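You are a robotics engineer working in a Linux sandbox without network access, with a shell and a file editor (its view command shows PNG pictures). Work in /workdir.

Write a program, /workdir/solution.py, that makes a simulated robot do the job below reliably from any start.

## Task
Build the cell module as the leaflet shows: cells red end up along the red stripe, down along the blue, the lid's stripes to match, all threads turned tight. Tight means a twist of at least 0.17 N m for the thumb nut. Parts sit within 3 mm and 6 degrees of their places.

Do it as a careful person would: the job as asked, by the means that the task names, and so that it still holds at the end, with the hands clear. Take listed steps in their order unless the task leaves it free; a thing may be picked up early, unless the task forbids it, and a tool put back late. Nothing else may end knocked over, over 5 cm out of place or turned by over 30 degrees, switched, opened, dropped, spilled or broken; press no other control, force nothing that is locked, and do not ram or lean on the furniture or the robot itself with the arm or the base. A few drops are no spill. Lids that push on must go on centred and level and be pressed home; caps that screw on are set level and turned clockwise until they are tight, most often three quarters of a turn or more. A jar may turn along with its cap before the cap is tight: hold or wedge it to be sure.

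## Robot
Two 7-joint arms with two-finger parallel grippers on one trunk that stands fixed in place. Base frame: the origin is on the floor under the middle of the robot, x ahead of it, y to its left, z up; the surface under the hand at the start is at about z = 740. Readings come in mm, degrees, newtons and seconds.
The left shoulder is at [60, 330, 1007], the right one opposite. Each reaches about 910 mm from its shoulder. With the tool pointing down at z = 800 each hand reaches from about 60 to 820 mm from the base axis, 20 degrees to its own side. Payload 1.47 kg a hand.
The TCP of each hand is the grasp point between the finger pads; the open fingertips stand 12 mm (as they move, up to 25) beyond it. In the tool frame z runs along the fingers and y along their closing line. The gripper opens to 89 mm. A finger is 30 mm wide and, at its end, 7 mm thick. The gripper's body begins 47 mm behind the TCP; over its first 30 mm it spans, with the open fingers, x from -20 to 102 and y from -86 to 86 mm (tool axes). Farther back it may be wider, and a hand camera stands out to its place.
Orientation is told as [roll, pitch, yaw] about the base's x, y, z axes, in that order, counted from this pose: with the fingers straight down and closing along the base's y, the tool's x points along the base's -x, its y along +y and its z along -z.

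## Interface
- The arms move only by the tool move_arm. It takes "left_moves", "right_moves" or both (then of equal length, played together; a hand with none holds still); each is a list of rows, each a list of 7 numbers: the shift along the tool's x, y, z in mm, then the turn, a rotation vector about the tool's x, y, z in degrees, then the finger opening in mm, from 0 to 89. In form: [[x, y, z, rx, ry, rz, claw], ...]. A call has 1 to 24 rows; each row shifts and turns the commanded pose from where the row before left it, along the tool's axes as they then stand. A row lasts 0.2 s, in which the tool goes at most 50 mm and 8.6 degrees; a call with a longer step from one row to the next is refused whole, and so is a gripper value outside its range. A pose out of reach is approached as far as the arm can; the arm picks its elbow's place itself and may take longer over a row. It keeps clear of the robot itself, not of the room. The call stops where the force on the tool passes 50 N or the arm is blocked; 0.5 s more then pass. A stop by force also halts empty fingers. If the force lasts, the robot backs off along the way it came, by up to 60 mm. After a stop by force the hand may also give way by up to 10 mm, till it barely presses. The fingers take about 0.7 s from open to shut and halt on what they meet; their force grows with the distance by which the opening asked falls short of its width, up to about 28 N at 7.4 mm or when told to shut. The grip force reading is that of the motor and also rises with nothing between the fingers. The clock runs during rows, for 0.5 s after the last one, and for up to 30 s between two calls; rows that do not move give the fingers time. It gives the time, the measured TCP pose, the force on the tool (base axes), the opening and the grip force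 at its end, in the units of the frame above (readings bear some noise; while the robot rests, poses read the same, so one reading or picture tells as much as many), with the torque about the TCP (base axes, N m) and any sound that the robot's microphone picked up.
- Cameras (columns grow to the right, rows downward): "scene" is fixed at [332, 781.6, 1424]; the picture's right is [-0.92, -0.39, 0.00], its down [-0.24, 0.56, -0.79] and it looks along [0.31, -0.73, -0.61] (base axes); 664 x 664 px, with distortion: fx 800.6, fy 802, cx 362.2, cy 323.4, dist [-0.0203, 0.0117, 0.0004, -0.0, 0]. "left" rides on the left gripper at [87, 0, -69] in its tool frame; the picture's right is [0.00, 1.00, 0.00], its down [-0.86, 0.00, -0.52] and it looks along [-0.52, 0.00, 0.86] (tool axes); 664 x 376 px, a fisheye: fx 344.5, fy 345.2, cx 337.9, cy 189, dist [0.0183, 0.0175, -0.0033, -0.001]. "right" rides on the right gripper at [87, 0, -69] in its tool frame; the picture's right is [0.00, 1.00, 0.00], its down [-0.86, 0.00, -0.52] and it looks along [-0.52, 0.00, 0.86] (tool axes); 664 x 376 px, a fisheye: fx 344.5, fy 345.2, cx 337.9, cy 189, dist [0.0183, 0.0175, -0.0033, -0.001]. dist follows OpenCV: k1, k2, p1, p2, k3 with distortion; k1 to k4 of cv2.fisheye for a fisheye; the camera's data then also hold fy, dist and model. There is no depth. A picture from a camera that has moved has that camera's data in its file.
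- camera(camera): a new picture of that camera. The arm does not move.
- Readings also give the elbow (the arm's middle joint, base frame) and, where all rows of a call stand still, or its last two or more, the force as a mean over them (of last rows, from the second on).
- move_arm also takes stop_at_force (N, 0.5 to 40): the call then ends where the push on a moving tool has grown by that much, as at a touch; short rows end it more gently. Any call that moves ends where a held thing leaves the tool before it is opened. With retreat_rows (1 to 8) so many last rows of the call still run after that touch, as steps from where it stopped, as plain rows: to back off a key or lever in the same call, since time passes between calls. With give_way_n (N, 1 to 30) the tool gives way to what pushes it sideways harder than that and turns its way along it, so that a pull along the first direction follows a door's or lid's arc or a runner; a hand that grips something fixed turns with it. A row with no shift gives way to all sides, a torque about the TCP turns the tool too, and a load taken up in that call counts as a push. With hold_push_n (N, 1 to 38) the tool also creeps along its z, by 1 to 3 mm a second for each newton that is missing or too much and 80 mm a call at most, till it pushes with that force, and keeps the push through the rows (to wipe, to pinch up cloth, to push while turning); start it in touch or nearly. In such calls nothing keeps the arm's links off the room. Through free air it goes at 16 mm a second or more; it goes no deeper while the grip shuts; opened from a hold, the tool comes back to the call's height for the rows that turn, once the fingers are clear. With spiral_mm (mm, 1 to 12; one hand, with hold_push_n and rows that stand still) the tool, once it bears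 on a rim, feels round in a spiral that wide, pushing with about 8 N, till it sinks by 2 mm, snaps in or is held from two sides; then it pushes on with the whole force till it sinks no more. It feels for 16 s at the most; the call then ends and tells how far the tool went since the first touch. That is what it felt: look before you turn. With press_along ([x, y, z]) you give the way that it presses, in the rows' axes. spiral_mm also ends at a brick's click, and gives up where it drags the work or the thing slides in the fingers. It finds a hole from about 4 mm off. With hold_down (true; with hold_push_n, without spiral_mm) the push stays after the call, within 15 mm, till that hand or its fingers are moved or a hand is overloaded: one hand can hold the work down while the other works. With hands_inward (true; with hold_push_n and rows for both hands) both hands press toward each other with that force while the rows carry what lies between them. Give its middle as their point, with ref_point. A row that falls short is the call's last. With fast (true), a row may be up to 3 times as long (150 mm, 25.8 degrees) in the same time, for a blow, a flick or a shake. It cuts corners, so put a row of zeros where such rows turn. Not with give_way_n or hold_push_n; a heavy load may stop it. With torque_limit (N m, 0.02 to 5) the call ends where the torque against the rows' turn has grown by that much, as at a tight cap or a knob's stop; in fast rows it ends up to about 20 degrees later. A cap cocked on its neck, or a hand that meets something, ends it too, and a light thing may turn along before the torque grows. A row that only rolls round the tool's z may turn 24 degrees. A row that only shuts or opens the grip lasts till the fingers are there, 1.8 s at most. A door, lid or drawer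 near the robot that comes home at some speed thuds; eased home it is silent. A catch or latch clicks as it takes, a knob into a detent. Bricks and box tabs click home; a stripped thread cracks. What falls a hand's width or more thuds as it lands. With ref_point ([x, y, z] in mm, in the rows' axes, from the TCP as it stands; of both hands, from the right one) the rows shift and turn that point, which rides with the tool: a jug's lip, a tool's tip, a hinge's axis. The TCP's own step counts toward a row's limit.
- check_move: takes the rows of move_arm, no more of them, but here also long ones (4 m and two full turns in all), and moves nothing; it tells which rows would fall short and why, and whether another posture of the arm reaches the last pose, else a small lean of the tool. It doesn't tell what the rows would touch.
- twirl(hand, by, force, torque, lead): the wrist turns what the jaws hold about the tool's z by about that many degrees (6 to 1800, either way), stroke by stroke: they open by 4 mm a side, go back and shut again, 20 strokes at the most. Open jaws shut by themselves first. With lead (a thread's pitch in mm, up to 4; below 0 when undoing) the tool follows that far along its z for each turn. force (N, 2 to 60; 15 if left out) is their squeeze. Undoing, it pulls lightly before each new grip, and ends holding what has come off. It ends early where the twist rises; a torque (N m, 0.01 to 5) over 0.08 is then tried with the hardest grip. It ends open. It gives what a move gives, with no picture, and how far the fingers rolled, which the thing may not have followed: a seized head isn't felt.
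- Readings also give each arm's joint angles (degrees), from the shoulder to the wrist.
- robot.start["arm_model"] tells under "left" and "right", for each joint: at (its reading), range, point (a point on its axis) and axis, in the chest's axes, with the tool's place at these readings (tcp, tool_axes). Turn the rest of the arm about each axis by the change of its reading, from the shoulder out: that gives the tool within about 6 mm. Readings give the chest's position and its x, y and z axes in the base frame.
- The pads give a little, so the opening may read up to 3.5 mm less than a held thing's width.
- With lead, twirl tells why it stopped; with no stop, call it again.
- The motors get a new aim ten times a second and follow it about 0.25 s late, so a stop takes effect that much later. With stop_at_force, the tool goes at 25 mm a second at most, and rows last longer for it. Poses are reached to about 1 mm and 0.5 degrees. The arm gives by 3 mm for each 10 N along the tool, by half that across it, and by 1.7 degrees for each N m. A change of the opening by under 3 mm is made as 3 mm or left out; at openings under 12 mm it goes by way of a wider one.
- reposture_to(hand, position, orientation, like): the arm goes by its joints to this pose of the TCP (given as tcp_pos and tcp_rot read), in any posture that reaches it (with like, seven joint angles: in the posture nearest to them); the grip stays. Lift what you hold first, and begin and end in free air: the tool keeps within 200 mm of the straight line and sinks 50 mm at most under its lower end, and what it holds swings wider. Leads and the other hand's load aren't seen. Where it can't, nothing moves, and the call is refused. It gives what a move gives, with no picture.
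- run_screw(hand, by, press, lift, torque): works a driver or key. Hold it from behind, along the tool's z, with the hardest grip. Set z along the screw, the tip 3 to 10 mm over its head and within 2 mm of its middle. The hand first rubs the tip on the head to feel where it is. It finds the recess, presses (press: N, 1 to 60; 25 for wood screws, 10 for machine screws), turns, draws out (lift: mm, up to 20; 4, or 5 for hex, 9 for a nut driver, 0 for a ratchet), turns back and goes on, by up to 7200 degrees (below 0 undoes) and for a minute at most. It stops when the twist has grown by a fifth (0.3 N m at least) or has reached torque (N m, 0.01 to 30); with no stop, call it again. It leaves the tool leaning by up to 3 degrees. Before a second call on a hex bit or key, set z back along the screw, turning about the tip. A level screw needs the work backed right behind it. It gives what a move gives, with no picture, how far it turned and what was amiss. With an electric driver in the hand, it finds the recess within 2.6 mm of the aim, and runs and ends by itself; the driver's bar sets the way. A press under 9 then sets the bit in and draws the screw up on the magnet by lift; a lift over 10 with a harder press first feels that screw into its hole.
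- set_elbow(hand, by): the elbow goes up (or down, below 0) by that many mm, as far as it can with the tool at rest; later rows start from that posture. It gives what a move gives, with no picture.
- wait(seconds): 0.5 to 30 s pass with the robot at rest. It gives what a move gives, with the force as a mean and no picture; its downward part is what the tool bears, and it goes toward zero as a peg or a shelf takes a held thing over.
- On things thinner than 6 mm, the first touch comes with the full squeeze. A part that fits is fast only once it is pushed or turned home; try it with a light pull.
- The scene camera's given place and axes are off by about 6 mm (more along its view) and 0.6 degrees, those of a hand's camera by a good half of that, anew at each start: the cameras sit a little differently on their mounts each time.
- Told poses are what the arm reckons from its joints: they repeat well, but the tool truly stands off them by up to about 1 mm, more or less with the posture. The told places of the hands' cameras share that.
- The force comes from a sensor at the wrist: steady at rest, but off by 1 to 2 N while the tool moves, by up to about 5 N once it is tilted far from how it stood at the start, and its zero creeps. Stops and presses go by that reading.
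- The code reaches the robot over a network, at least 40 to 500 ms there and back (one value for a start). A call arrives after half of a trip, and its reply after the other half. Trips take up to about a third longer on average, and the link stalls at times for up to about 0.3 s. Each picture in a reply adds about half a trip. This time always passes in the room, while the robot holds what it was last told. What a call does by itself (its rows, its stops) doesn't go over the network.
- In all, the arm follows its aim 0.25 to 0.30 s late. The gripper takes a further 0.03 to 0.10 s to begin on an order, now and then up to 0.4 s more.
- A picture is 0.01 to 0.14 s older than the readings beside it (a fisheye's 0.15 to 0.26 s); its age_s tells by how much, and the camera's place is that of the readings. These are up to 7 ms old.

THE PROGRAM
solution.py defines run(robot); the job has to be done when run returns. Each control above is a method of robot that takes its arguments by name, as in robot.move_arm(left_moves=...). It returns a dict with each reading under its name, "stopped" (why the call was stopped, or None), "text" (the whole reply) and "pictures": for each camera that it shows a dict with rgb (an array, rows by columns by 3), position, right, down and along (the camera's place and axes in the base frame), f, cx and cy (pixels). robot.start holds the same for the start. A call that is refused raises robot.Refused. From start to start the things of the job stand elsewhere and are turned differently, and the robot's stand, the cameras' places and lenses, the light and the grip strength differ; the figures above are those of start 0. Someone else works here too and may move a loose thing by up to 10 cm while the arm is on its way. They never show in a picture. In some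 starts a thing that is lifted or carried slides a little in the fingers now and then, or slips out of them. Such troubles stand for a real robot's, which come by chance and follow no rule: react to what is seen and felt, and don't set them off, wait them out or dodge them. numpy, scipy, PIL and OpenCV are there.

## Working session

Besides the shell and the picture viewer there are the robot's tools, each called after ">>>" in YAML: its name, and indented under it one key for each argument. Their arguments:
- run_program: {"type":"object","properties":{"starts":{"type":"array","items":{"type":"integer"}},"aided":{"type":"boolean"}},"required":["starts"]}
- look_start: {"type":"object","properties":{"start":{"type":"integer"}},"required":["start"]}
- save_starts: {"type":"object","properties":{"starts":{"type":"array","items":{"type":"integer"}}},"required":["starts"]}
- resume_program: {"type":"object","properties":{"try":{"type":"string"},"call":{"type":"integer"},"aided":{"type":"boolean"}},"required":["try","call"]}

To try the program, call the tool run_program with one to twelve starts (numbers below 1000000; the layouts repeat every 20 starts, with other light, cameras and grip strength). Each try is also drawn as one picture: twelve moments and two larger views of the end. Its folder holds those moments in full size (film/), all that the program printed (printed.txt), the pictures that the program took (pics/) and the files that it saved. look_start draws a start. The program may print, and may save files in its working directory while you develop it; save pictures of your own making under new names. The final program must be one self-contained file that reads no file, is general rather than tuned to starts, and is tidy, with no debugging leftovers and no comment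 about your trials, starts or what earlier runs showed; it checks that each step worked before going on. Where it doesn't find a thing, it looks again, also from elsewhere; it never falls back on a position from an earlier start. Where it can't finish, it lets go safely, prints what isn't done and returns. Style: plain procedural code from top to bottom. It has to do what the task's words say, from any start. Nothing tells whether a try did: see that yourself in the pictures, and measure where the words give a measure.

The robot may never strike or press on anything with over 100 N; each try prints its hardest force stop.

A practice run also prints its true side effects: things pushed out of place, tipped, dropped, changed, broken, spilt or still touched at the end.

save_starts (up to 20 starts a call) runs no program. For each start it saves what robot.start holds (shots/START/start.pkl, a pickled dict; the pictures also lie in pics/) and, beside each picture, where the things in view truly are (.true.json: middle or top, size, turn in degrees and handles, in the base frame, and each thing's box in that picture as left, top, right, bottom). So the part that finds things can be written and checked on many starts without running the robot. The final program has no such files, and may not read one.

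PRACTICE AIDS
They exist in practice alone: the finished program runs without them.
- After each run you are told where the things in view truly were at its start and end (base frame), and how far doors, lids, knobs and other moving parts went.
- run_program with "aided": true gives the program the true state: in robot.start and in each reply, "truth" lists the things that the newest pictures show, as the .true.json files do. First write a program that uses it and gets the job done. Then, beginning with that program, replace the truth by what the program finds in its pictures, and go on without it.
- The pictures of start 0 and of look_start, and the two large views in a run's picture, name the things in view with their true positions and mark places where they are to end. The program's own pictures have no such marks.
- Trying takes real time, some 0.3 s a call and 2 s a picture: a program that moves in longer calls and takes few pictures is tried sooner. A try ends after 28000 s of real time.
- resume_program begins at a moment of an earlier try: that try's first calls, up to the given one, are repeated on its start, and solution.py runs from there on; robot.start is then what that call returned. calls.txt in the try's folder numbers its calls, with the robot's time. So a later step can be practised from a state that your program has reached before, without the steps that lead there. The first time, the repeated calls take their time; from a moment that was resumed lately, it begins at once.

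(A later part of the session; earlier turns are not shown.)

```bash
cd /workdir; cat src/p1.py src/p2.py
```

```text
"""Builds the cell module: protection board, eight cells, lid, two thumb nuts.

Lengths are in mm and angles in degrees. A pose is a 4 x 4 matrix. Each part's own frame has
its origin in the middle of its underside and z up as it is built in; in the frames of the
module and of its lid the rows run along y and the red stripe lies at -x.
"""
import cv2
import numpy as np
from scipy.ndimage import map_coordinates
from scipy.spatial.transform import Rotation

TABLE = 740.0
HANDS = ("left", "right")
SIDE = {"left": 1.0, "right": -1.0}
UP = np.array([0.0, 0.0, 1.0])
DOWN = np.diag([-1.0, 1.0, -1.0])  # the axes of a tool that points down
CELLS = ("grey cell", "red cell")  # named by the end that is up
PARTS = ("board", "grey cell", "red cell", "lid", "nut")

job = {}


# ---------------------------------------------------------------- geometry

def pose(at=(0, 0, 0), axes=np.eye(3)):
    T = np.eye(4)
    T[:3, :3], T[:3, 3] = axes, at
    return T


def turn(x=0.0, y=0.0, z=0.0):
    return Rotation.from_rotvec([x, y, z], degrees=True).as_matrix()


def nudge(x):
    return pose(x[:3], turn(*x[3:6]))


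def inverse(T):
    return np.linalg.inv(T)


def carry(T, points):
    """Points of the frame T (or of each in a stack of frames) in the outer frame."""
    return np.asarray(points, float) @ T[..., :3, :3].swapaxes(-1, -2) + T[..., None, :3, 3]


def unit(v):
    return v / (np.linalg.norm(v, axis=-1, keepdims=True) + 1e-9)


def heading(v):
    return np.degrees(np.arctan2(v[..., 1], v[..., 0]))


def angle(a, b):
    return np.degrees(np.arccos(np.clip(np.sum(unit(a) * unit(b), -1), -1, 1)))


def raised(T, by):
    return pose([0, 0, by]) @ T


def spun(yaw):
    return pose(axes=turn(z=yaw))


def apart(A, B):
    return np.linalg.norm(A[:2, 3] - B[:2, 3])


def grid(*ranges):
    return np.stack(np.meshgrid(*ranges, indexing="ij"), -1).reshape(-1, len(ranges)).astype(float)


def ring(radius, heights, n=8):
    a, z = grid(np.arange(n) * 2 * np.pi / n, np.atleast_1d(heights)).T
    return np.stack([radius * np.cos(a), radius * np.sin(a), z], 1)


def fingertip(opening):
    """How far the fingertips stand beyond the TCP."""
    return np.interp(opening, [24, 30, 50, 70, 89], [24.7, 24.5, 22.4, 18.5, 12.0])


# ---------------------------------------------------------------- pictures

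WOOD, GREEN, RED, BLUE, YELLOW, SLATE, WHITE, DARK = (1 << i for i in range(8))
NEUTRAL, ANY = SLATE | WHITE | DARK, 255


def project(view, points):
    q = (points - view["eye"][:3, 3]) @ view["eye"][:3, :3]
    r = np.hypot(q[..., 0], q[..., 1]) + 1e-9
    t = np.minimum(np.arctan2(r, q[..., 2]), 1.5)
    scale = t * np.polyval(view["lens"], t * t) / r
    return q[..., :2] * scale[..., None] * view["focal"] + view["centre"]


def cast(view, pixels, z):
    """Where the rays through these pixels meet the level z."""
    q = (pixels - view["centre"]) / view["focal"]
    t = r = np.linalg.norm(q, axis=1) + 1e-9
    for _ in range(6):
        t = r / np.polyval(view["lens"], t * t)
    rays = np.c_[q * (np.sin(t) / r)[:, None], np.cos(t)] @ view["eye"][:3, :3].T
    rays = rays[rays[:, 2] < -0.3]
    return view["eye"][:3, 3] + rays * ((z - view["eye"][2, 3]) / rays[:, 2:])


def read(image, pixels):
    u, v = np.moveaxis(np.rint(pixels).astype(int), -1, 0)
    return image[np.clip(v, 0, len(image) - 1), np.clip(u, 0, image.shape[1] - 1)]


def colours_at(view, points):
    """Colour classes where these points show; 0 outside the picture and on the fingers."""
    return read(view["classes"], project(view, points))


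def cover(image, view, points, value):
    cv2.fillConvexPoly(image, cv2.convexHull(np.rint(project(view, points)).astype(np.int32)), value)


def make_view(hand, picture, tool, opening):
    """Sorts a picture's pixels into colour classes, with the table's wood as the reference."""
    u, _, vt = np.linalg.svd(np.array([picture[k] for k in ("right", "down", "along")], float).T)
    told = pose(picture["position"], u @ vt)
    view = {"hand": hand, "tool": tool, "told": told, "eye": told @ job["mount"][hand],
            "lens": np.r_[picture["dist"][3::-1], 1.0],
            "focal": np.array([picture["f"], picture["fy"]]),
            "centre": np.array([picture["cx"], picture["cy"]])}
    rgb = cv2.GaussianBlur(picture["rgb"].astype(np.float32), (0, 0), 0.7) + 2
    some = rgb[::4, ::4].reshape(-1, 3)
    tint = -np.diff(np.log(some))
    usual, scatter = job["wood"].get(hand, (0.35, 0.25))
    wood = np.median(some[(abs(tint - usual).max(1) < scatter) & (some[:, 1] > 45)], 0)
    job["wood"].setdefault(hand, (-np.diff(np.log(wood)), 0.12))
    view["rgb"] = rgb = rgb / wood
    rg, gb = np.moveaxis(-np.diff(np.log(rgb)), -1, 0)
    light = rgb[..., 1]
    classes = np.select(
        [light < 0.22, (rg < -0.4) & (gb - rg > 0.4),
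         (gb - rg > 0.25) & (gb > 0.17) & (gb + rg > -0.08) & (light > 0.36),
         (rg - gb > 0.45) & (rg > 0.1), (gb < -0.6) & (gb - rg < -0.1), rg + gb > -0.3,
         (rg + gb < -0.78) & (light < 1.1), light > 0.7],
        [DARK, GREEN, YELLOW, RED, BLUE, WOOD, SLATE, WHITE], DARK).astype(np.uint8)
    tip, gap = fingertip(opening), opening / 2 - 0.3
    for box in (grid([-16, 16], [gap, gap + 8], [tip + 1, tip - 40]),
                grid([-16, 16], [gap + 2, gap + 14], [tip - 9, tip - 40]),
                grid([-9, 15], [gap + 3, gap + 26], [tip - 34, tip - 55])):
        for side in (-1, 1):
            cover(classes, view, carry(tool, box * [1, side, 1]), 0)
    classes[[0, -1]] = classes[:, [0, -1]] = 0
    view["classes"] = classes
    return view


# ---------------------------------------------------------------- finding things by their colours

def mark(points, colours, normals=None):
    return points, colours, normals


def sheet(across, up):
    x, s = grid(across, up).T
    return np.stack([s / 2, x, s * np.sqrt(0.75)], 1)


WRAP = mark(ring(9.2, [38, 48, 58], 12), GREEN, ring(1, [0, 0, 0], 12))
# points on each thing and the colours that they have; a point with a normal counts if it faces the eye
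MARKS = {
    "frame": [mark(grid([-43], [0, -40, -20, 20, 40], [8]), RED),
              mark(np.r_[grid([-56, 56], [-50, -25, 0, 25, 50], [3]),
                         grid([-50, -35, 35, 50], [-89, 89], [3])], NEUTRAL),
              mark(grid([-20, 20], [-66, -56, 56, 66], [7]), NEUTRAL)],
    "leaflet": [mark(sheet([0, -200, -130, -65, 65, 130, 200], [14]), NEUTRAL),
                mark(sheet(np.linspace(-200, 200, 9), [40, 120]), ANY - WOOD)],
    "board": [mark(grid([0], [0, -7, 7, -3.5, 3.5], [41.5]), NEUTRAL),
              mark(grid([0], [-36, -28, -20, 20, 28, 36], [33]), BLUE),
              mark(grid([-3, 3], [-32, -16, 16, 32], [24]), BLUE, grid([-1, 1], [0] * 4, [0]))],
    "grey cell": [mark(np.r_[ring(3, 65, 4), ring(6, 65)], WHITE), mark(ring(1, 65, 4), WHITE), WRAP],
    "red cell": [mark(ring(6, 65), RED), WRAP],
    "lid": [mark(grid([0, -5, 5], [0, -12, 12], [23]), YELLOW),
            mark(grid([-34, -24], [-42, -23, 0, 23, 42], [5]), RED),
            mark(grid([34, 24], [-42, -23, 0, 23, 42], [5]), BLUE),
            mark(grid([-35, -20, 20, 35], [-66, -52, 52, 66], [5]), NEUTRAL)],
    "nut": [mark(ring(8.5, 13, 12), YELLOW)],
}
# points beside each thing while it stands free
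AROUND = {
    "frame": [mark(np.r_[grid([-67, 67], [-80, -40, 0, 40, 80], [0]),
                         grid([-50, -25, 25, 50], [-101, 101], [0])], ANY - NEUTRAL)],
    "leaflet": [mark(grid([-12], np.linspace(-200, 200, 9), [0]), WOOD),
                mark(grid([0, 15], [-235, 235], [0]), WOOD)],
    "board": [mark(grid([-7, 7], [-34, -20, 20, 34], [42]), ANY - BLUE, grid([1, -1], [0] * 4, [0.4])),
              mark(grid([0], [-45, 45], [38, 42]), ANY - BLUE)],
    "grey cell": [mark(ring(12, 65, 12), ANY - WHITE)],
    "red cell": [mark(ring(12, 65, 12), ANY - RED)],
    "lid": [],
    "nut": [mark(ring(16, 13, 12), ANY - YELLOW, ring(-1, 1.0, 12)),
            mark(ring(18, 0, 12), ANY - YELLOW, ring(1, 1.0, 12))],
}


def facing(view, poses, points, normals, least):
    """Which of the points, given in the base frame for each pose, are turned toward the eye."""
    if normals is None:
        return np.ones(points.shape[:2], bool)
    outward = unit(np.asarray(normals, float)) @ poses[:, :3, :3].swapaxes(1, 2)
    return np.sum(outward * unit(view["eye"][:3, 3] - points), -1) > least


def match(views, marks, poses, benefit):
    """For each pose, from 0 to 1: how well the marks fall on the colours that they should have.
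    A point that no picture shows counts as much as benefit."""
    score = np.ones(len(poses))
    for i, (points, colours, normals) in enumerate(marks):
        alive = np.flatnonzero(score > 0.3)
        world = carry(poses[alive], points)
        wanted = seen = hits = 0
        for view in views:
            faces = facing(view, poses[alive], world, normals, 0.3)
            found = colours_at(view, world) * faces
            wanted = np.maximum(wanted, faces.sum(1))
            seen, hits = seen + (found > 0).sum(1), hits + (found & colours > 0).sum(1)
        if i == 0:
            score[alive] *= hits / np.maximum(seen, 0.7 * len(points))
        else:
            hidden = np.maximum(wanted - seen, 0)
            score[alive] *= (hits + benefit * hidden + 1) / (seen + hidden + 1)
    return score


def shows(views, kind, T):
    """How well the pictures show a part at the pose T, give or take a little."""
    near = np.array([pose(shift) @ T for shift in grid([-1.5, 0, 1.5], [-1.5, 0, 1.5], [-3, 0, 3])])
    return match(views, MARKS[kind][:1] if kind in CELLS else MARKS[kind], near, 0.85).max()


def scan(views, kind, rests, step, allowed, spacing):
    """Things of this kind, best first; rests are the ways in which one may lie."""
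    marks = MARKS[kind] + AROUND[kind]
    anchor, colours = marks[0][0][:1], marks[0][1]
    pixels = [np.argwhere(view["classes"][::2, ::2] & colours)[:, ::-1] * 2.0 for view in views]
    poses, seeds = [], {}
    for rest in rests:
        offset = carry(rest, anchor)[0]
        z = round(offset[2])
        if z not in seeds:
            spots = np.concatenate([cast(view, p, z) for view, p in zip(views, pixels)])[:, :2]
            seeds[z] = np.unique(np.rint(spots[allowed(spots)] / step), axis=0) * step
        poses.append(np.tile(rest, (len(seeds[z]), 1, 1)))
        poses[-1][:, :2, 3] = seeds[z] - offset[:2]
    poses = np.concatenate(poses)
    score = match(views, marks, poses, 0.45 if kind in PARTS else 0.85)
    found = []
    while len(score) and score.max() > 0.5:
        best = poses[score.argmax()].copy()
        near = np.linalg.norm(poses[:, :2, 3] - best[:2, 3], axis=1) < spacing
        peak = near & (score > 0.93 * score.max()) & (angle(poses[:, :3, 0], best[:3, 0]) < 20)
        best[:3, 3] = poses[peak, :3, 3].mean(0)
        best[:3, :3] = Rotation.from_matrix(poses[peak, :3, :3]).mean().as_matrix()
        found.append({"kind": kind, "pose": best, "score": score.max(), "askew": False})
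        score[near] = 0
    return found


def upright(height, yaws=(0,)):
    return [pose([0, 0, TABLE + height], turn(z=yaw)) for yaw in yaws]


def within(T, spots, x0, x1, half):
    local = (spots - T[:2, 3]) @ T[:2, :2]
    return (local[..., 0] > x0) & (local[..., 0] < x1) & (abs(local[..., 1]) < half)


def leaflets():
    return [T for kind, T in job["fixtures"] if kind == "leaflet"]


def on_bench(spots):
    """Which of these x, y lie in the work area and not under or behind the leaflet."""
    good = (spots[..., 0] > 220) & (spots[..., 0] < 1000) & (abs(spots[..., 1]) < 620)
    for T in leaflets():
        good &= ~within(T, spots, -3, 600, 225)
    return good


# ---------------------------------------------------------------- keeping stock of the loose parts

# kind: ways to stand, step of the search, least distance between two
SEARCH = {"lid": (upright(0, range(0, 360, 4)), 3, 60), "board": (upright(3, range(0, 180, 3)), 1.5, 50),
          "red cell": (upright(3), 1.5, 16), "grey cell": (upright(3), 1.5, 16), "nut": (upright(0), 1.5, 20)}
# where the parts go in the frame; a nut's seat is at the start of its thread
SEATS = {"board": [pose([0, 0, 7])], "lid": [pose([0, 0, 72])], "nut": [pose([0, y, 83]) for y in (-61, 61)],
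         "grey cell": [pose([27, y, 7]) for y in (-34.5, -11.5, 11.5, 34.5)],
         "red cell": [pose([-27, y, 7]) for y in (-34.5, -11.5, 11.5, 34.5)]}


def alike(kind):
    return CELLS if kind in CELLS else (kind,)


def free_seats(kind):
    return [seat for seat in SEATS[kind]
            if not any(k == kind and apart(seat, taken) < 1 for k, taken in job["built"])]


def missing(kind):
    return len(free_seats(kind)) - len(known(kind))


def known(*kinds):
    return [thing for thing in job["things"] if thing["kind"] in kinds]


def forget(things):
    job["things"] = [t for t in job["things"] if not any(t is thing for thing in things)]


def everything(hand, leave_out=None):
    """Kind and pose of each known thing."""
    frame = job["frame"][hand]
    return ([("frame", frame), *job["fixtures"]] + [(kind, frame @ seat) for kind, seat in job["built"]]
            + [(t["kind"], t["pose"]) for t in job["things"] if t is not leave_out])


def loose_place(kind, spots):
    """Which of these x, y a part that stands free may have: on the bench, off the frame and the lid."""
    frame = job["frame"][job["hand"]]
    good = on_bench(spots) & ~within(frame, spots, -58, 58, 92)
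    good &= np.linalg.norm(spots - frame[:2, 3], axis=-1) < 600
    for lid in known("lid") if kind != "lid" else ():
        good &= ~within(lid["pose"], spots, -46, 46, 76)
    return good


def sight(view, thing):
    """The line from the thing's top to the eye."""
    return view["eye"][:3, 3] - carry(thing["pose"], MARKS[thing["kind"]][0][0]).mean(0)


def in_plain_view(view, thing):
    top = carry(thing["pose"], MARKS[thing["kind"]][0][0])
    margin = top.mean(0) + ring(16, 0)
    return angle(sight(view, thing), UP) < 45 and colours_at(view, np.r_[top, margin]).all()


def take_stock(view):
    """Brings the list of standing parts up to date with a picture; a better view of one counts more."""
    for kind, (rests, step, spacing) in SEARCH.items():
        if not any(free_seats(k) for k in alike(kind)):
            forget(known(kind))
            continue
        found = scan([view], kind, rests, step, lambda spots: loose_place(kind, spots), spacing)
        forget([old for old in known(kind) if not old["askew"] and in_plain_view(view, old)
                and all(apart(old["pose"], new["pose"]) > spacing for new in found)])
        for new in found:
            ray = sight(view, new)
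            behind = (view["eye"][:3, 3] - ray * (view["eye"][2, 3] - TABLE) / ray[2])[:2]
            if new["score"] < 0.78 or angle(ray, UP) > 56 or (kind == "board" and not loose_place(kind, behind)):
                continue
            new["doubt"] = ray @ ray / ray[2] / new["score"] ** 4
            twins = [old for old in known(kind) if apart(old["pose"], new["pose"]) < spacing + 15 * old["askew"]]
            if all(not old["askew"] and (new["doubt"] < 1.3 * old["doubt"] or in_plain_view(view, old)
                                         and apart(old["pose"], new["pose"]) > 8) for old in twins):
                forget(twins)
                job["things"].append(new)
    forget([t for t in job["things"] if not t["askew"] and not loose_place(t["kind"], t["pose"][:2, 3])])


def cell_blocks():
    """The poses that the wooden block may have, told by the cells that stand in its holes."""
    holes = grid([-60, -20, 20, 60], [-26, 26], [0])
    cells = np.array([cell["pose"][:3, 3] * [1, 1, 0] + TABLE * UP for cell in known(*CELLS)]).reshape(-1, 3)
    poses = np.array([pose(cell, turn(z=yaw)) @ pose(-hole)
                      for cell in cells for hole in holes for yaw in range(0, 180, 3)]).reshape(-1, 4, 4)
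    misses = np.linalg.norm(carry(poses, holes)[:, :, None] - cells, axis=-1).min(1)
    score = np.exp(-(misses / 8) ** 2).sum(1)
    found = []
    for i in np.argsort(-score):
        if score[i] > max(score.max() - 0.3, 2.5) and all(apart(poses[i], T) > 15 for T in found):
            found.append(poses[i])
    return found


# ---------------------------------------------------------------- finding what has fallen

def cell_skin(top, bottom):
    return [mark(ring(9.2, [1, 14, 26, 39, 51, 64], 12), GREEN, ring(1, [0] * 6, 12)),
            mark(ring(6, 65), top, [UP]), mark(ring(6, 0), bottom, [-UP])]


# marks that hold however a part lies; the first has its telling colour
SKIN = {
    "board": [mark(grid([-3, 3], np.linspace(-38, 38, 7), [1, 12, 23, 34]), BLUE, grid([-1, 1], [0] * 28, [0])),
              mark(grid([0], np.linspace(-9, 9, 6), [42]), WHITE, [UP]),
              mark(grid([0], np.linspace(-9, 9, 6), [0]), BLUE | DARK, [-UP])],
    "grey cell": cell_skin(ANY - RED - GREEN, RED | DARK),
    "red cell": cell_skin(RED | DARK, ANY - RED - GREEN),
    "lid": [mark(grid([-7, 0, 7], [-14, 0, 14], [7, 22]), YELLOW), *MARKS["lid"][1:],
            mark(grid([-41, 41], [-71, -60, 60, 71], [5]), NEUTRAL)],
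    "nut": [mark(ring(10.8, [2, 11], 16), YELLOW), mark(ring(1.5, 13), ANY - YELLOW, [UP]),
            mark(ring(1.5, 0), ANY - YELLOW, [-UP])],
}
MIDDLE = {"board": 17.5, "grey cell": 32.5, "red cell": 32.5, "lid": 14, "nut": 6.5}
# colour: the kinds that show it, and the corners of the piece that does
PATCHES = {GREEN: [(CELLS, ring(11.5, [0, 65], 12))],
           BLUE: [(("board",), grid([-5, 5], [-41, 41], [0, 42])), (("lid",), grid([18, 40], [-49, 49], [5])),
                  (("frame",), grid([37, 49], [-48, 48], [8]))],
           YELLOW: [(("nut",), ring(14, [0, 14])), (("lid",), grid([-10, 10], [-18, 18], [5, 24]))]}


def upside_down(kind):
    return pose([0, 0, 2 * MIDDLE[kind]], turn(y=180))


def corners(kind, T):
    return carry(T, np.concatenate([points for points, _, _ in SKIN[kind]]))


def evidence(view, colours):
    """1 where the picture shows these colours, a half where it is hidden or a known thing has them."""
    claimed = np.zeros_like(view["classes"])
    things = everything(view["hand"])
    for kinds, points in PATCHES.get(colours, ()):
        for T in (T for kind, T in things if kind in kinds):
            cover(claimed, view, carry(T, points), 1)
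    for T in (T for kind, T in things if kind in CELLS and colours == GREEN and T[2, 2] > 0.95):
        cover(claimed, view, carry(T, ring(7, 65)), 0)
    return np.float32((view["classes"] & colours > 0) * (1 - 0.5 * claimed) + 0.5 * (view["classes"] == 0))


def strays(view, kind):
    """Spots where the picture shows this kind's colour and no known thing explains it."""
    mask = cv2.morphologyEx(np.uint8(evidence(view, SKIN[kind][0][1]) > 0.9), cv2.MORPH_OPEN, np.ones((3, 3)))
    _, _, stats, centres = cv2.connectedComponentsWithStats(mask)
    return [spot for i in np.argsort(-stats[1:, 4]) + 1 for spot in cast(view, centres[[i]], TABLE + 15)
            if on_bench(spot[:2]) and stats[i, 4] * np.sum(((spot - view["eye"][:3, 3]) / view["focal"][0]) ** 2) > 100]


def locate(views, kind, spot):
    """The pose near the spot, however tilted, that best explains the pictures, and its score.
    Random poses are tried, and the best of them are shaken less and less."""
    dice, foot = np.random.default_rng(0), pose([0, 0, -MIDDLE[kind]])
    levels = [[cv2.GaussianBlur(evidence(view, colours), (0, 0), 1) for view in views]
              for _, colours, _ in SKIN[kind]]

    def score(poses):
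        total = count = sunk = 0
        for i, (points, _, normals) in enumerate(SKIN[kind]):
            world = carry(poses, points)
            sunk = np.maximum(sunk, TABLE - 1 - world[..., 2].min(1))
            for view, level in zip(views, levels[i]):
                faces = facing(view, poses, world, normals, 0.3 if i else 0)
                total, count = total + (read(level, project(view, world)) * faces).sum(1), count + faces.sum(1)
        return total / count - 0.03 * sunk

    def shaken(poses, shift, tilt):
        steps = np.tile(np.eye(4), (len(poses), 1, 1))
        steps[:, :3, 3] = dice.normal(0, shift, (len(poses), 3))
        steps[:, :3, :3] = Rotation.from_rotvec(dice.normal(0, tilt, (len(poses), 3)), degrees=True).as_matrix()
        return poses @ inverse(foot) @ steps @ foot

    points = grid(range(-90, 91, 5), range(-90, 91, 5), range(3, 112, 4)) + [*spot[:2], TABLE]
    seeds = points[np.argsort(-sum(read(level, project(view, points)) for view, level in zip(views, levels[0])))]
    poses = shaken(np.array([pose(seeds[i % 150], turn(z=dice.uniform(0, 360)) @ turn(y=tilt)) @ foot
                             for i, tilt in enumerate(dice.choice([0, 0, 90, 90, 90], 4000))]), 2, 15)
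    for size in np.geomspace(6, 0.25, 14):
        best = poses[np.argsort(-score(poses))[:30]]
        poses = np.r_[best, best @ upside_down(kind), shaken(np.repeat(best, 25, 0), size, 2 * size)]
    scores = score(poses)
    return poses[scores.argmax()], scores.max()
```

```bash
cd /workdir; cat src/p3.py src/p4.py
```

```text
# ---------------------------------------------------------------- measuring things by their edges

# cue: weights of red, green and blue, and a ceiling; it is higher inside an edge than outside
CUES = {"red": ([0.86, -1.36, 0.5], 9), "blue": ([-1, 0, 1], 9), "not wood": ([-1, 0, 1], 0.7),
        "yellow": ([0, 1, -1], 9), "light": ([0.5, 0, 0.5], 9), "dark": ([-0.5, -0.5, -0.5], 9)}
# so many edge points at least agree where a picture truly shows the part
AGREEING = {"board": 20, "grey cell": 12, "red cell": 24, "lid": 35, "nut": 27}
SMOOTH = 0.13  # the most relief that a nut's top shows from afar


def line(a, b, outward, cue, n=12):
    along = np.subtract(b, a)
    points = a + (np.arange(n)[:, None] + 0.5) / n * along
    return points, np.tile(unit(along), (n, 1)), np.tile(outward, (n, 1)), cue


def circle(centre, radius, cue, n=24):
    outward = ring(1, 0, n)
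    return centre + radius * outward, np.cross([0, 0, 1], outward), outward, cue


def box(half_x, half_y, low, high, eye, cue, n=12, x=0):
    """The outline of a box: its lower edge where a side faces the eye, else its upper edge."""
    edges = []
    for outward in ring(1, 0, 4):
        middle = outward * [half_x, half_y, 0] + [x, 0, 0]
        middle[2] = low if outward @ (eye - middle) > 0 else high
        along = 0.92 * np.cross([0, 0, 1], outward) * [half_x, half_y, 0]
        edges.append(line(middle - along, middle + along, outward, cue, n))
    return edges


def edges_of(shape, eye):
    if shape == "nest":
        return box(60, 94, 0, 3, eye, "not wood", 24)
    if shape == "frame":
        edges = [circle(seat[:3, 3] + 13 * UP, 9.85, "dark", 16) for kind in CELLS for seat in SEATS[kind]]
        for side, cue in ((-1, "red"), (1, "blue")):
            edges.append(line([46 * side, -44, 8], [46 * side, 44, 8], [side, 0, 0], cue, 24))
            edges += [line([41.5 * side, 46 * end, 8], [45 * side, 46 * end, 8], [0, end, 0], cue, 5)
                      for end in (-1, 1)]
        return edges
    if shape == "board":
        return box(3, 39, 0, 35, eye, "blue") + box(3, 11, 36, 42, eye, "light", 8)
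    if shape == "lid":
        return (box(42, 72, 0, 5, eye, "not wood") + box(8, 15.5, 5, 23, eye, "yellow", 8)
                + box(8, 46, 5, 5, eye, "red", x=-29) + box(8, 46, 5, 5, eye, "blue", x=29))
    if shape == "nut":
        return [circle([0, 0, 13], 12.1, "yellow", 32), circle([0, 0, 13], 3.4, "dark")]
    if shape == "red cell":
        return [circle([0, 0, 65], 8.4, "red"), circle([0, 0, 65], 3.45, "light")]
    return [circle([0, 0, 65], 7.85, "light", 40)]


def find_edges(view, T, shape, window):
    """Looks across each edge of the shape for the strongest step of its cue."""
    found = [(np.zeros((0, 3)), np.zeros((0, 2)), np.zeros((0, 2)))]
    steps = np.arange(-window - 1, window + 1.1, 0.5)
    for points, along, outward, cue in edges_of(shape, carry(inverse(T), view["eye"][None, :3, 3])[0]):
        pixels, ahead, aside = (project(view, carry(T, points + 0.2 * d)) for d in (0, along, outward))
        across = unit((ahead - pixels)[:, ::-1] * [1, -1])
        across *= np.sign(np.sum(across * (aside - pixels), 1))[:, None]
        probe = pixels[:, None] + steps[:, None] * across[:, None]
        if cue not in view:
            view[cue] = np.minimum(view["rgb"] @ np.float32(CUES[cue][0]), CUES[cue][1])
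        level = map_coordinates(view[cue], [probe[..., 1], probe[..., 0]], order=1, mode="nearest")
        drop = level[:, :-2] - level[:, 2:]
        k = drop[:, 1:-1].argmax(1) + 1
        before, peak, after = (drop[np.arange(len(k)), k + d] for d in (-1, 0, 1))
        offset = steps[k + 1] + 0.25 * (before - after) / np.minimum(before - 2 * peak + after, -1e-6)
        good = (peak > 0.015) & (peak >= before) & (peak >= after) & (read(view["classes"], pixels) > 0)
        found.append((points[good], (pixels + offset[:, None] * across)[good], across[good]))
    return [np.concatenate(column) for column in zip(*found)]


def fit_edges(model, spread, windows, x=None):
    """Fits x, expected within spread of zero, so that model(x), a list of (view, pose, shape),
    lies on the edges in the pictures. Gives x and, for each entry, how many edge points agree."""
    x = np.zeros(len(spread)) if x is None else x
    firmness = 1 / np.square(spread)
    for window in windows:
        found = [find_edges(*item, window) for item in model(x)]

        def misfit(x):
            return np.concatenate([np.sum((project(view, carry(T, points)) - pixels) * across, 1)
                                   for (view, T, _), (points, pixels, across) in zip(model(x), found)])

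        for _ in range(3):
            r = misfit(x)
            J = np.stack([(misfit(x + 1e-3 * d) - r) / 1e-3 for d in np.eye(len(x))], 1)
            weight = 1 / (1 + (4 * r / window) ** 2)
            x = x - np.linalg.solve(J.T @ (J * weight[:, None]) + np.diag(firmness),
                                    J.T @ (weight * r) + firmness * x)
    ends = np.cumsum([len(points) for points, _, _ in found])
    return x, [int(part.sum()) for part in np.split(abs(misfit(x)) < 1, ends[:-1])]


def measure(views, T, shape, spread, windows=(6, 4, 2, 2)):
    """The pose T made to fit the pictures; spread tells how far it may be off, in its own axes."""
    x, agreeing = fit_edges(lambda x: [(v, T @ nudge(x), shape) for v in views], spread, windows)
    return T @ nudge(x), agreeing


def leeway(kind, rise):
    """How far a standing part may be from where its colours put it."""
    return [3, 3, rise, 0.01, 0.01, 3 if kind in ("board", "lid") else 0.01]


def relief(views, T):
    """How uneven the top face of a nut at T looks. Its true top is flat, its underside has a boss."""
    spokes = carry(T, [ring(radius, 13, 24) for radius in np.arange(5.8, 9.1, 0.4)])
    shades = [np.log(read(view["rgb"][..., 1], project(view, spokes))) for view in views
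              if angle(view["eye"][:3, 3] - T[:3, 3], T[:3, 2]) < 72]
    return np.mean([np.percentile(np.ptp(shade, axis=0), 85) for shade in shades] or [SMOOTH])


def fit_mount(views, frame):
    """The camera's true seat on its mount and the frame's pose, from views on all sides of it."""
    def model(x, shapes):
        seen = [dict(view, eye=view["told"] @ nudge(x[:6])) for view in views]
        poses = {"nest": frame @ pose(x[6:9], turn(z=x[9]))}
        poses["frame"] = poses["nest"] @ pose([x[10], x[11], 0], turn(z=x[12]))
        return [(view, poses[shape], shape) for view in seen for shape in shapes]

    spread = [5, 5, 5, 0.6, 0.6, 0.6, 10, 10, 3, 4, 0.7, 0.7, 0.5]
    x, _ = fit_edges(lambda x: model(x, ["nest"]), spread, (22, 12, 6, 3))
    x, agreeing = fit_edges(lambda x: model(x, ["nest", "frame"]), spread, (4, 3, 2, 2), x)
    return nudge(x[:6]), model(x, ["frame"])[0][1], sum(agreeing)


# ---------------------------------------------------------------- reach and room

SAFE = TABLE + 108  # what travels above this level clears the studs and every part
TOUCH = 200  # the cost of a pose in which the hand touches something
# upright blocks in a thing's frame: x, y, half x, half y, rounding, top
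BLOCKS = {"board": [(0, 0, 3, 39, 0, 42)],
          "grey cell": [(0, 0, 0, 0, 9.2, 65)],
          "red cell": [(0, 0, 0, 0, 9.2, 65)],
          "lid": [(0, 0, 42, 72, 0, 5), (0, 0, 8, 16, 0, 23)],
          "nut": [(0, 0, 0, 0, 12, 13)],
          "board rest": [(0, 0, 25, 30, 0, 5), (0, 0, 11, 30, 0, 17)],
          "cell block": [(0, 0, 82, 46, 0, 22)],
          "frame": [(0, 0, 60, 94, 0, 3), (0, 0, 47, 72, 0, 8)]
          + [(x, y, 13, 13, 0, 12) for x in (-42, 42) for y in (-67, 67)]
          + [(x, 0, 11.5, 47, 0, 20) for x in (-27.5, 27.5)] + [(0, y, 7, 6, 0, 34) for y in (-38, 38)]
          + [(0, y, 0, 0, r, top) for y in (-61, 61) for r, top in ((6.5, 72), (3, 93))],
          "leaflet": [(100 + x / 2, 0, 100 - x / 2, 210, 8, 1.73 * (x + 20)) for x in range(0, 140, 19)]}


def shoulder(hand):
    return np.array([60, 330 * SIDE[hand], 1007])


def wrist_of(hand, T):
    """For tool poses, with the elbow up: the wrist as seen from the shoulder, the forearm's
    direction, and the direction in which the flange is offset from the wrist."""
    z = T[..., :3, 2]
    wrist = flange = T[..., :3, 3] - 246.8 * z - shoulder(hand)
    for _ in range(4):
        span = np.linalg.norm(wrist, axis=-1, keepdims=True)
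        bend = np.arccos(np.clip((351.2 ** 2 + span ** 2 - 297.7 ** 2) / (702.4 * span), -1, 1))
        slope = np.arcsin(wrist[..., 2:] / span) - bend - np.radians(12.75)
        forearm = unit(wrist * [1, 1, 0]) * np.cos(slope) + np.sin(slope) * UP
        offset = unit(forearm - z * np.sum(forearm * z, -1, keepdims=True))
        wrist = flange - 76 * offset
    return wrist, forearm, offset


def spare_reach(hand, T):
    """How much farther the arm could stretch at these tool poses; below zero also where it would
    be folded up, or the wrist straight or near the stop of its last joint."""
    wrist, forearm, offset = wrist_of(hand, T)
    span = np.linalg.norm(wrist, axis=-1)
    free = ((span > 148) & (angle(forearm, T[..., :3, 2]) > 18) & (angle(offset, wrist * [1, 1, 0]) < 75)
            & (angle(T[..., :3, 0], -offset) > 17) & (angle(T[..., :3, 2], -UP) < 68))
    return np.where(free, 648.8 - span, -1)


def tool_yaw(hand, T):
    """The tool's turn about the vertical, counted on from the stop of the last joint."""
    wrist, _, offset = wrist_of(hand, T)
    x, y, z = np.moveaxis(T[..., :3, :3], -1, 0)
    roll = np.degrees(np.arctan2(np.sum(offset * y, -1), -np.sum(offset * x, -1)))
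    rough = heading(wrist) + (-roll) % 360
    level_x = x + (z - UP) * x[..., 2:] / (1 - z[..., 2:])
    return rough + (heading(-level_x) - rough + 180) % 360 - 180


def gripper_points(shut, opened):
    """Points on the hand, for fingers anywhere between two openings, and a margin for each."""
    tip, inner, outer = fingertip(opened), shut / 2, opened / 2
    across = np.linspace(-15, 15, 9)
    finger = np.r_[grid(across, np.linspace(inner, outer + 7, 4), [tip]),
                   grid(across, [outer + 10], [tip - 5]), grid(across, [outer + 12.5], [tip - 10]),
                   grid([-15, 15], [inner, outer + 2, outer + 7], tip - np.arange(4, 40, 5)),
                   grid([-15, 15], [outer + 12.5], tip - np.arange(14, 40, 5))]
    link = np.linspace([0, outer + 10, tip - 44], [0, 52 + opened / 3, -40 - opened / 3], 6)
    bulk = np.r_[link, link * [1, -1, 1], grid(range(-20, 21, 10), range(-45, 46, 10), [-50]),
                 grid([-55, -43], range(-30, 31, 12), [-80]),
                 grid(range(70, 104, 11), range(-18, 19, 12), [-65]), ring(48, range(-100, -260, -25), 10)]
    points = np.r_[finger, finger * [1, -1, 1], bulk]
    return points, np.where(np.arange(len(points)) < 2 * len(finger), 0.0, 10.0)


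def blocks_of(kind, T):
    """A thing as upright blocks: pose, half x, half y, rounding, level of the top."""
    if T[2, 2] > 0.99:
        return [(T @ pose([x, y, 0]), *size, T[2, 3] + top) for x, y, *size, top in BLOCKS[kind]]
    axes = turn(z=heading(T[:3, 1 if kind in ("board", "lid") else 2]))
    points = corners(kind, T) @ axes
    low, high = points.min(0), points.max(0)
    return [(pose(axes @ (low + high) / 2, axes), *(high - low)[:2] / 2, 0, high[2])]


def obstacles(leave_out=None):
    """The bench and all known things on it."""
    return [(np.eye(4), 2000, 2000, 0, TABLE - 3)] + [
        block for thing in everything(job["hand"], leave_out) for block in blocks_of(*thing)]


def gaps(points, block):
    """How far each point is from the block; below zero inside it."""
    T, half_x, half_y, rounding, top = block
    outside = abs((points[..., :2] - T[:2, 3]) @ T[:2, :2]) - [half_x, half_y]
    beside = np.linalg.norm(np.maximum(outside, 0), axis=-1) + np.minimum(outside.max(-1), 0) - rounding
    above = points[..., 2] - top
    return np.hypot(np.maximum(beside, 0), np.maximum(above, 0)) + np.minimum(np.maximum(beside, above), 0)


def crowding(tools, shut, opened, blocks):
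    """A cost for each tool pose that grows as the hand nears things."""
    points, margin = gripper_points(shut, opened)
    points = carry(tools, points)
    cost = np.zeros(len(tools))
    for block in blocks:
        near = np.flatnonzero(gaps(tools[:, :3, 3] * [1, 1, 0], block) < 130 + 200 * (1 + tools[:, 2, 2]))
        low = points[near, :, 2].min(0, initial=np.inf) < block[-1] + 25
        gap = np.min(gaps(points[near][:, low], block) - margin[low], -1, initial=99)
        cost[near] += np.where(gap > 0.5, 25 * np.exp(-abs(gap) / 2.5) + 3 * np.exp(-abs(gap) / 12),
                               TOUCH - 30 * gap)
    return cost


def tool_costs(tools, rise, shut, opened, leave_out=None):
    """For each hand, the cost of going straight down to each tool pose from rise above it.
    Poses like those that have failed cost more."""
    spare = {h: np.minimum(spare_reach(h, tools), spare_reach(h, raised(tools, rise))) for h in HANDS}
    useful = np.maximum(*spare.values()) > 7
    room = np.full(useful.shape, np.inf)
    room[useful] = crowding(tools[useful], shut, opened, obstacles(leave_out))
    for failed in job["failed"]:
        unlike = np.linalg.norm((tools - failed)[..., :3, :] * [30, 30, 30, 1], axis=(-2, -1))
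        room += 25 * np.exp(-unlike / 15)
    return {h: np.where(spare[h] > 7, room + 12 * np.exp(-abs(spare[h]) / 12), np.inf) for h in HANDS}


# ---------------------------------------------------------------- choosing grips

# width in the fingers, opening to take and to let go, height of the fingertips over the underside
HOLD = {"board": (6, 26, 16, 25), "grey cell": (18.4, 31, 24, 46), "red cell": (18.4, 31, 24, 46),
        "lid": (16, 34, 26, 7), "nut": (24, 40, 32, 3)}
# a part on its side: half its thickness, its turns about its own z, and the ways to hold it there,
# each with the fingers' yaw, width, opening and shifts from the middle
SIDE_HOLD = {"board": (3, (0, 180), [(0, 78, 89, (0, -8, 8)), (90, 38, 58, (0, -26, 26))]),
             "nut": (12, range(0, 360, 15), [(0, 24, 36, (0, -7.5, 7.5))]), "lid": (0, (), []),
             **dict.fromkeys(CELLS, (9.2, range(0, 360, 15), [(0, 18.4, 30, (0, -12, 12, -24, 24)),
                                                           (90, 65, 80, (0, -9, 9))]))}


def finger_grip(lean, shift, level, width):
    """The tool over the origin, closing along y and leaning about that line, its lowest corner at level."""
    axes, low_side = DOWN @ turn(y=lean), 1 if lean >= 0 else -1
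    corner = [low_side * (15 - abs(lean) / 4) + shift, 0, level]
    return pose(corner + axes @ [15 * low_side, 0, -fingertip(width)], axes)


def grips(kind):
    """Tool poses in the frame of a standing part, by lean and shift (first axis) and by yaw, with
    their costs. Leaning lets the hand reach farther with the part upright."""
    yaws = np.array([spun(yaw) for yaw in ((90, 270) if kind in ("board", "lid") else range(0, 360, 15))])
    options = grid(range(-15, 36, 5), (0, -3, 3)) if kind in CELLS else grid(range(-20, 26, 5), (0,))
    lean, shift = options.T
    poses = np.array([yaws @ finger_grip(*option, HOLD[kind][3], HOLD[kind][0]) for option in options])
    return poses, 0.35 * abs(lean) + 0.012 * lean ** 2 + 0.7 * abs(shift) + 2 * (lean < 0)


def lowest(kind, T):
    return T[2, 3] if T[2, 2] > 0.9999 else corners(kind, T)[:, 2].min()


def grip_costs(kind, T, opened, leave_out=None):
    return tool_costs(T @ grips(kind)[0], SAFE - T[2, 3], HOLD[kind][0], opened, leave_out)


def plan_building(thing, take, seat, put):
    """The best hand and grip for a thing, given the grips' costs where it stands and at its seat."""
    kind = thing["kind"]
    poses, costs = grips(kind)
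    best = {"cost": np.inf}
    for hand in HANDS:
        start, end = (tool_yaw(hand, T @ poses) for T in (thing["pose"], job["frame"][hand] @ seat))
        total = costs[:, None, None] + take[hand][:, :, None] + put[hand][:, None, :]
        total += 0.015 * abs(start[:, :, None] - end[:, None, :]) + 1.5 * (hand != job["hand"])
        total += 20 * (1 - thing["score"])
        if kind == "lid":
            total[:, [0, 1], [1, 0]] = np.inf
        option, first, last = np.unravel_index(total.argmin(), total.shape)
        if total.min() < best["cost"]:
            best = {"cost": total.min(), "thing": thing, "hand": hand, "grip": poses[option, first],
                    "hold": HOLD[kind][:3], "spin": poses[option, last] @ inverse(poses[option, first])}
    return best


def free_spots(kind):
    """A few places on bare wood with room all round, each with a cost; between the hands is best."""
    frame = job["frame"][job["hand"]]
    spots = grid(range(300, 700, 20), range(-320, 321, 20), [frame[2, 3]])
    room = np.min([gaps(spots - 9 * UP, block) for block in obstacles()[1:]], 0)
    around = spots[:, None] + np.r_[ring(30, 0), ring(70, 0), ring(110, 0), ring(150, 0)]
    bare = np.any([read((view["classes"] == WOOD) & (view["rgb"][..., 1] > 0.5), project(view, around))
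                   for view in job["overview"]], 0)
    bare |= np.any([gaps(around - 9 * UP, block) < 25 for block in obstacles()[1:]], 0)
    cost = (0.03 * np.hypot(spots[:, 0] - 480, spots[:, 1]) + 200 * (1 - bare.mean(1))
            + 0.1 * np.maximum(130 - room, 0) + 10 * np.maximum((100 if kind == "lid" else 58) - room, 0))
    found = []
    for i in np.argsort(cost):
        if len(found) < 5 and all(np.linalg.norm(spots[i] - spot) > 70 for spot, _ in found):
            found.append((spots[i], cost[i]))
    return found


def plan_setting_down(hand, kind, grip, hold, lying, spots):
    """The cost and the pose of the best free place for a part in this grip. The part is stood up
    if the grip allows it; else it is laid so that it can be stood up with the next grip."""
    standing = angle(grip[:3, 2], -UP) < 50
    if not standing and lying is None:
        return np.inf, None
    places = np.array([pose(spot) @ spun(yaw) for spot, _ in spots for yaw in range(0, 360, 15)])
    costs = np.repeat([cost for _, cost in spots], 24)
    if not standing:
        _, width, opened, _ = SIDE_HOLD[kind][2][0]
        again = tool_costs(places @ spun(180) @ finger_grip(55, 0, 1.5, width), SAFE - TABLE, width, opened)
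        places, costs = places @ lying, costs + 40 + np.minimum(*again.values())
    costs = costs + tool_costs(places @ grip, SAFE - TABLE, hold[0], hold[2])[hand]
    return costs.min(), places[costs.argmin()]


def grip_sets(thing):
    """All grips on a thing, in sets: tool poses in its frame, their costs, the widths, and for grips
    from the side the part's pose when it is laid down."""
    kind = thing["kind"]
    poses, costs = grips(kind)
    sets = [(poses.reshape(-1, 4, 4), np.repeat(costs, poses.shape[1]), HOLD[kind][:3], None)]
    half, rolls, holds = SIDE_HOLD[kind]
    for roll in rolls if thing["askew"] else ():
        side = spun(roll) @ pose([-half, 0, MIDDLE[kind]], turn(y=90))
        for yaw, width, opened, shifts in holds:
            options = grid((yaw, yaw + 180), (-45, -30, -15, 0, 15, 30, 45, 55, 65), shifts)
            poses = np.array([side @ spun(y) @ finger_grip(lean, shift, min(half / 4, 1.5), width)
                              for y, lean, shift in options])
            costs = 0.1 * abs(options[:, 1]) + 0.3 * abs(options[:, 2]) + 0.05 * yaw
            sets.append((poses, costs, (width, opened, opened), inverse(side)))
    return sets


def plan_setting_aside(thing):
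    """The best hand and grip to take a thing from where it is to a free place."""
    kind, T = thing["kind"], thing["pose"]
    options = []
    for poses, costs, hold, lying in grip_sets(thing):
        tools = T @ poses
        slant = np.degrees(np.arcsin(np.clip(abs(tools[:, 2, 1]), 0, 1)))
        fit = np.flatnonzero(slant < 40)
        takes = tool_costs(tools[fit], SAFE - lowest(kind, T), *hold[:2], thing)
        for hand in HANDS:
            total = takes[hand] + (costs + 0.4 * slant)[fit] + 5 * (hand != job["hand"])
            options += [{"cost": cost, "thing": thing, "hand": hand, "grip": grip, "hold": hold, "lying": lying}
                        for cost, grip in zip(total, poses[fit]) if cost < 3 * TOUCH]
    options.sort(key=lambda step: step["cost"] + 40 * (angle(step["grip"][:3, 2], -UP) > 50))
    spots = free_spots(kind)
    for step in options[:20]:
        cost, step["place"] = plan_setting_down(step["hand"], kind, step["grip"], step["hold"], step["lying"], spots)
        step["cost"] += cost
    return min(options[:20], key=lambda step: step["cost"], default={"cost": np.inf})
```

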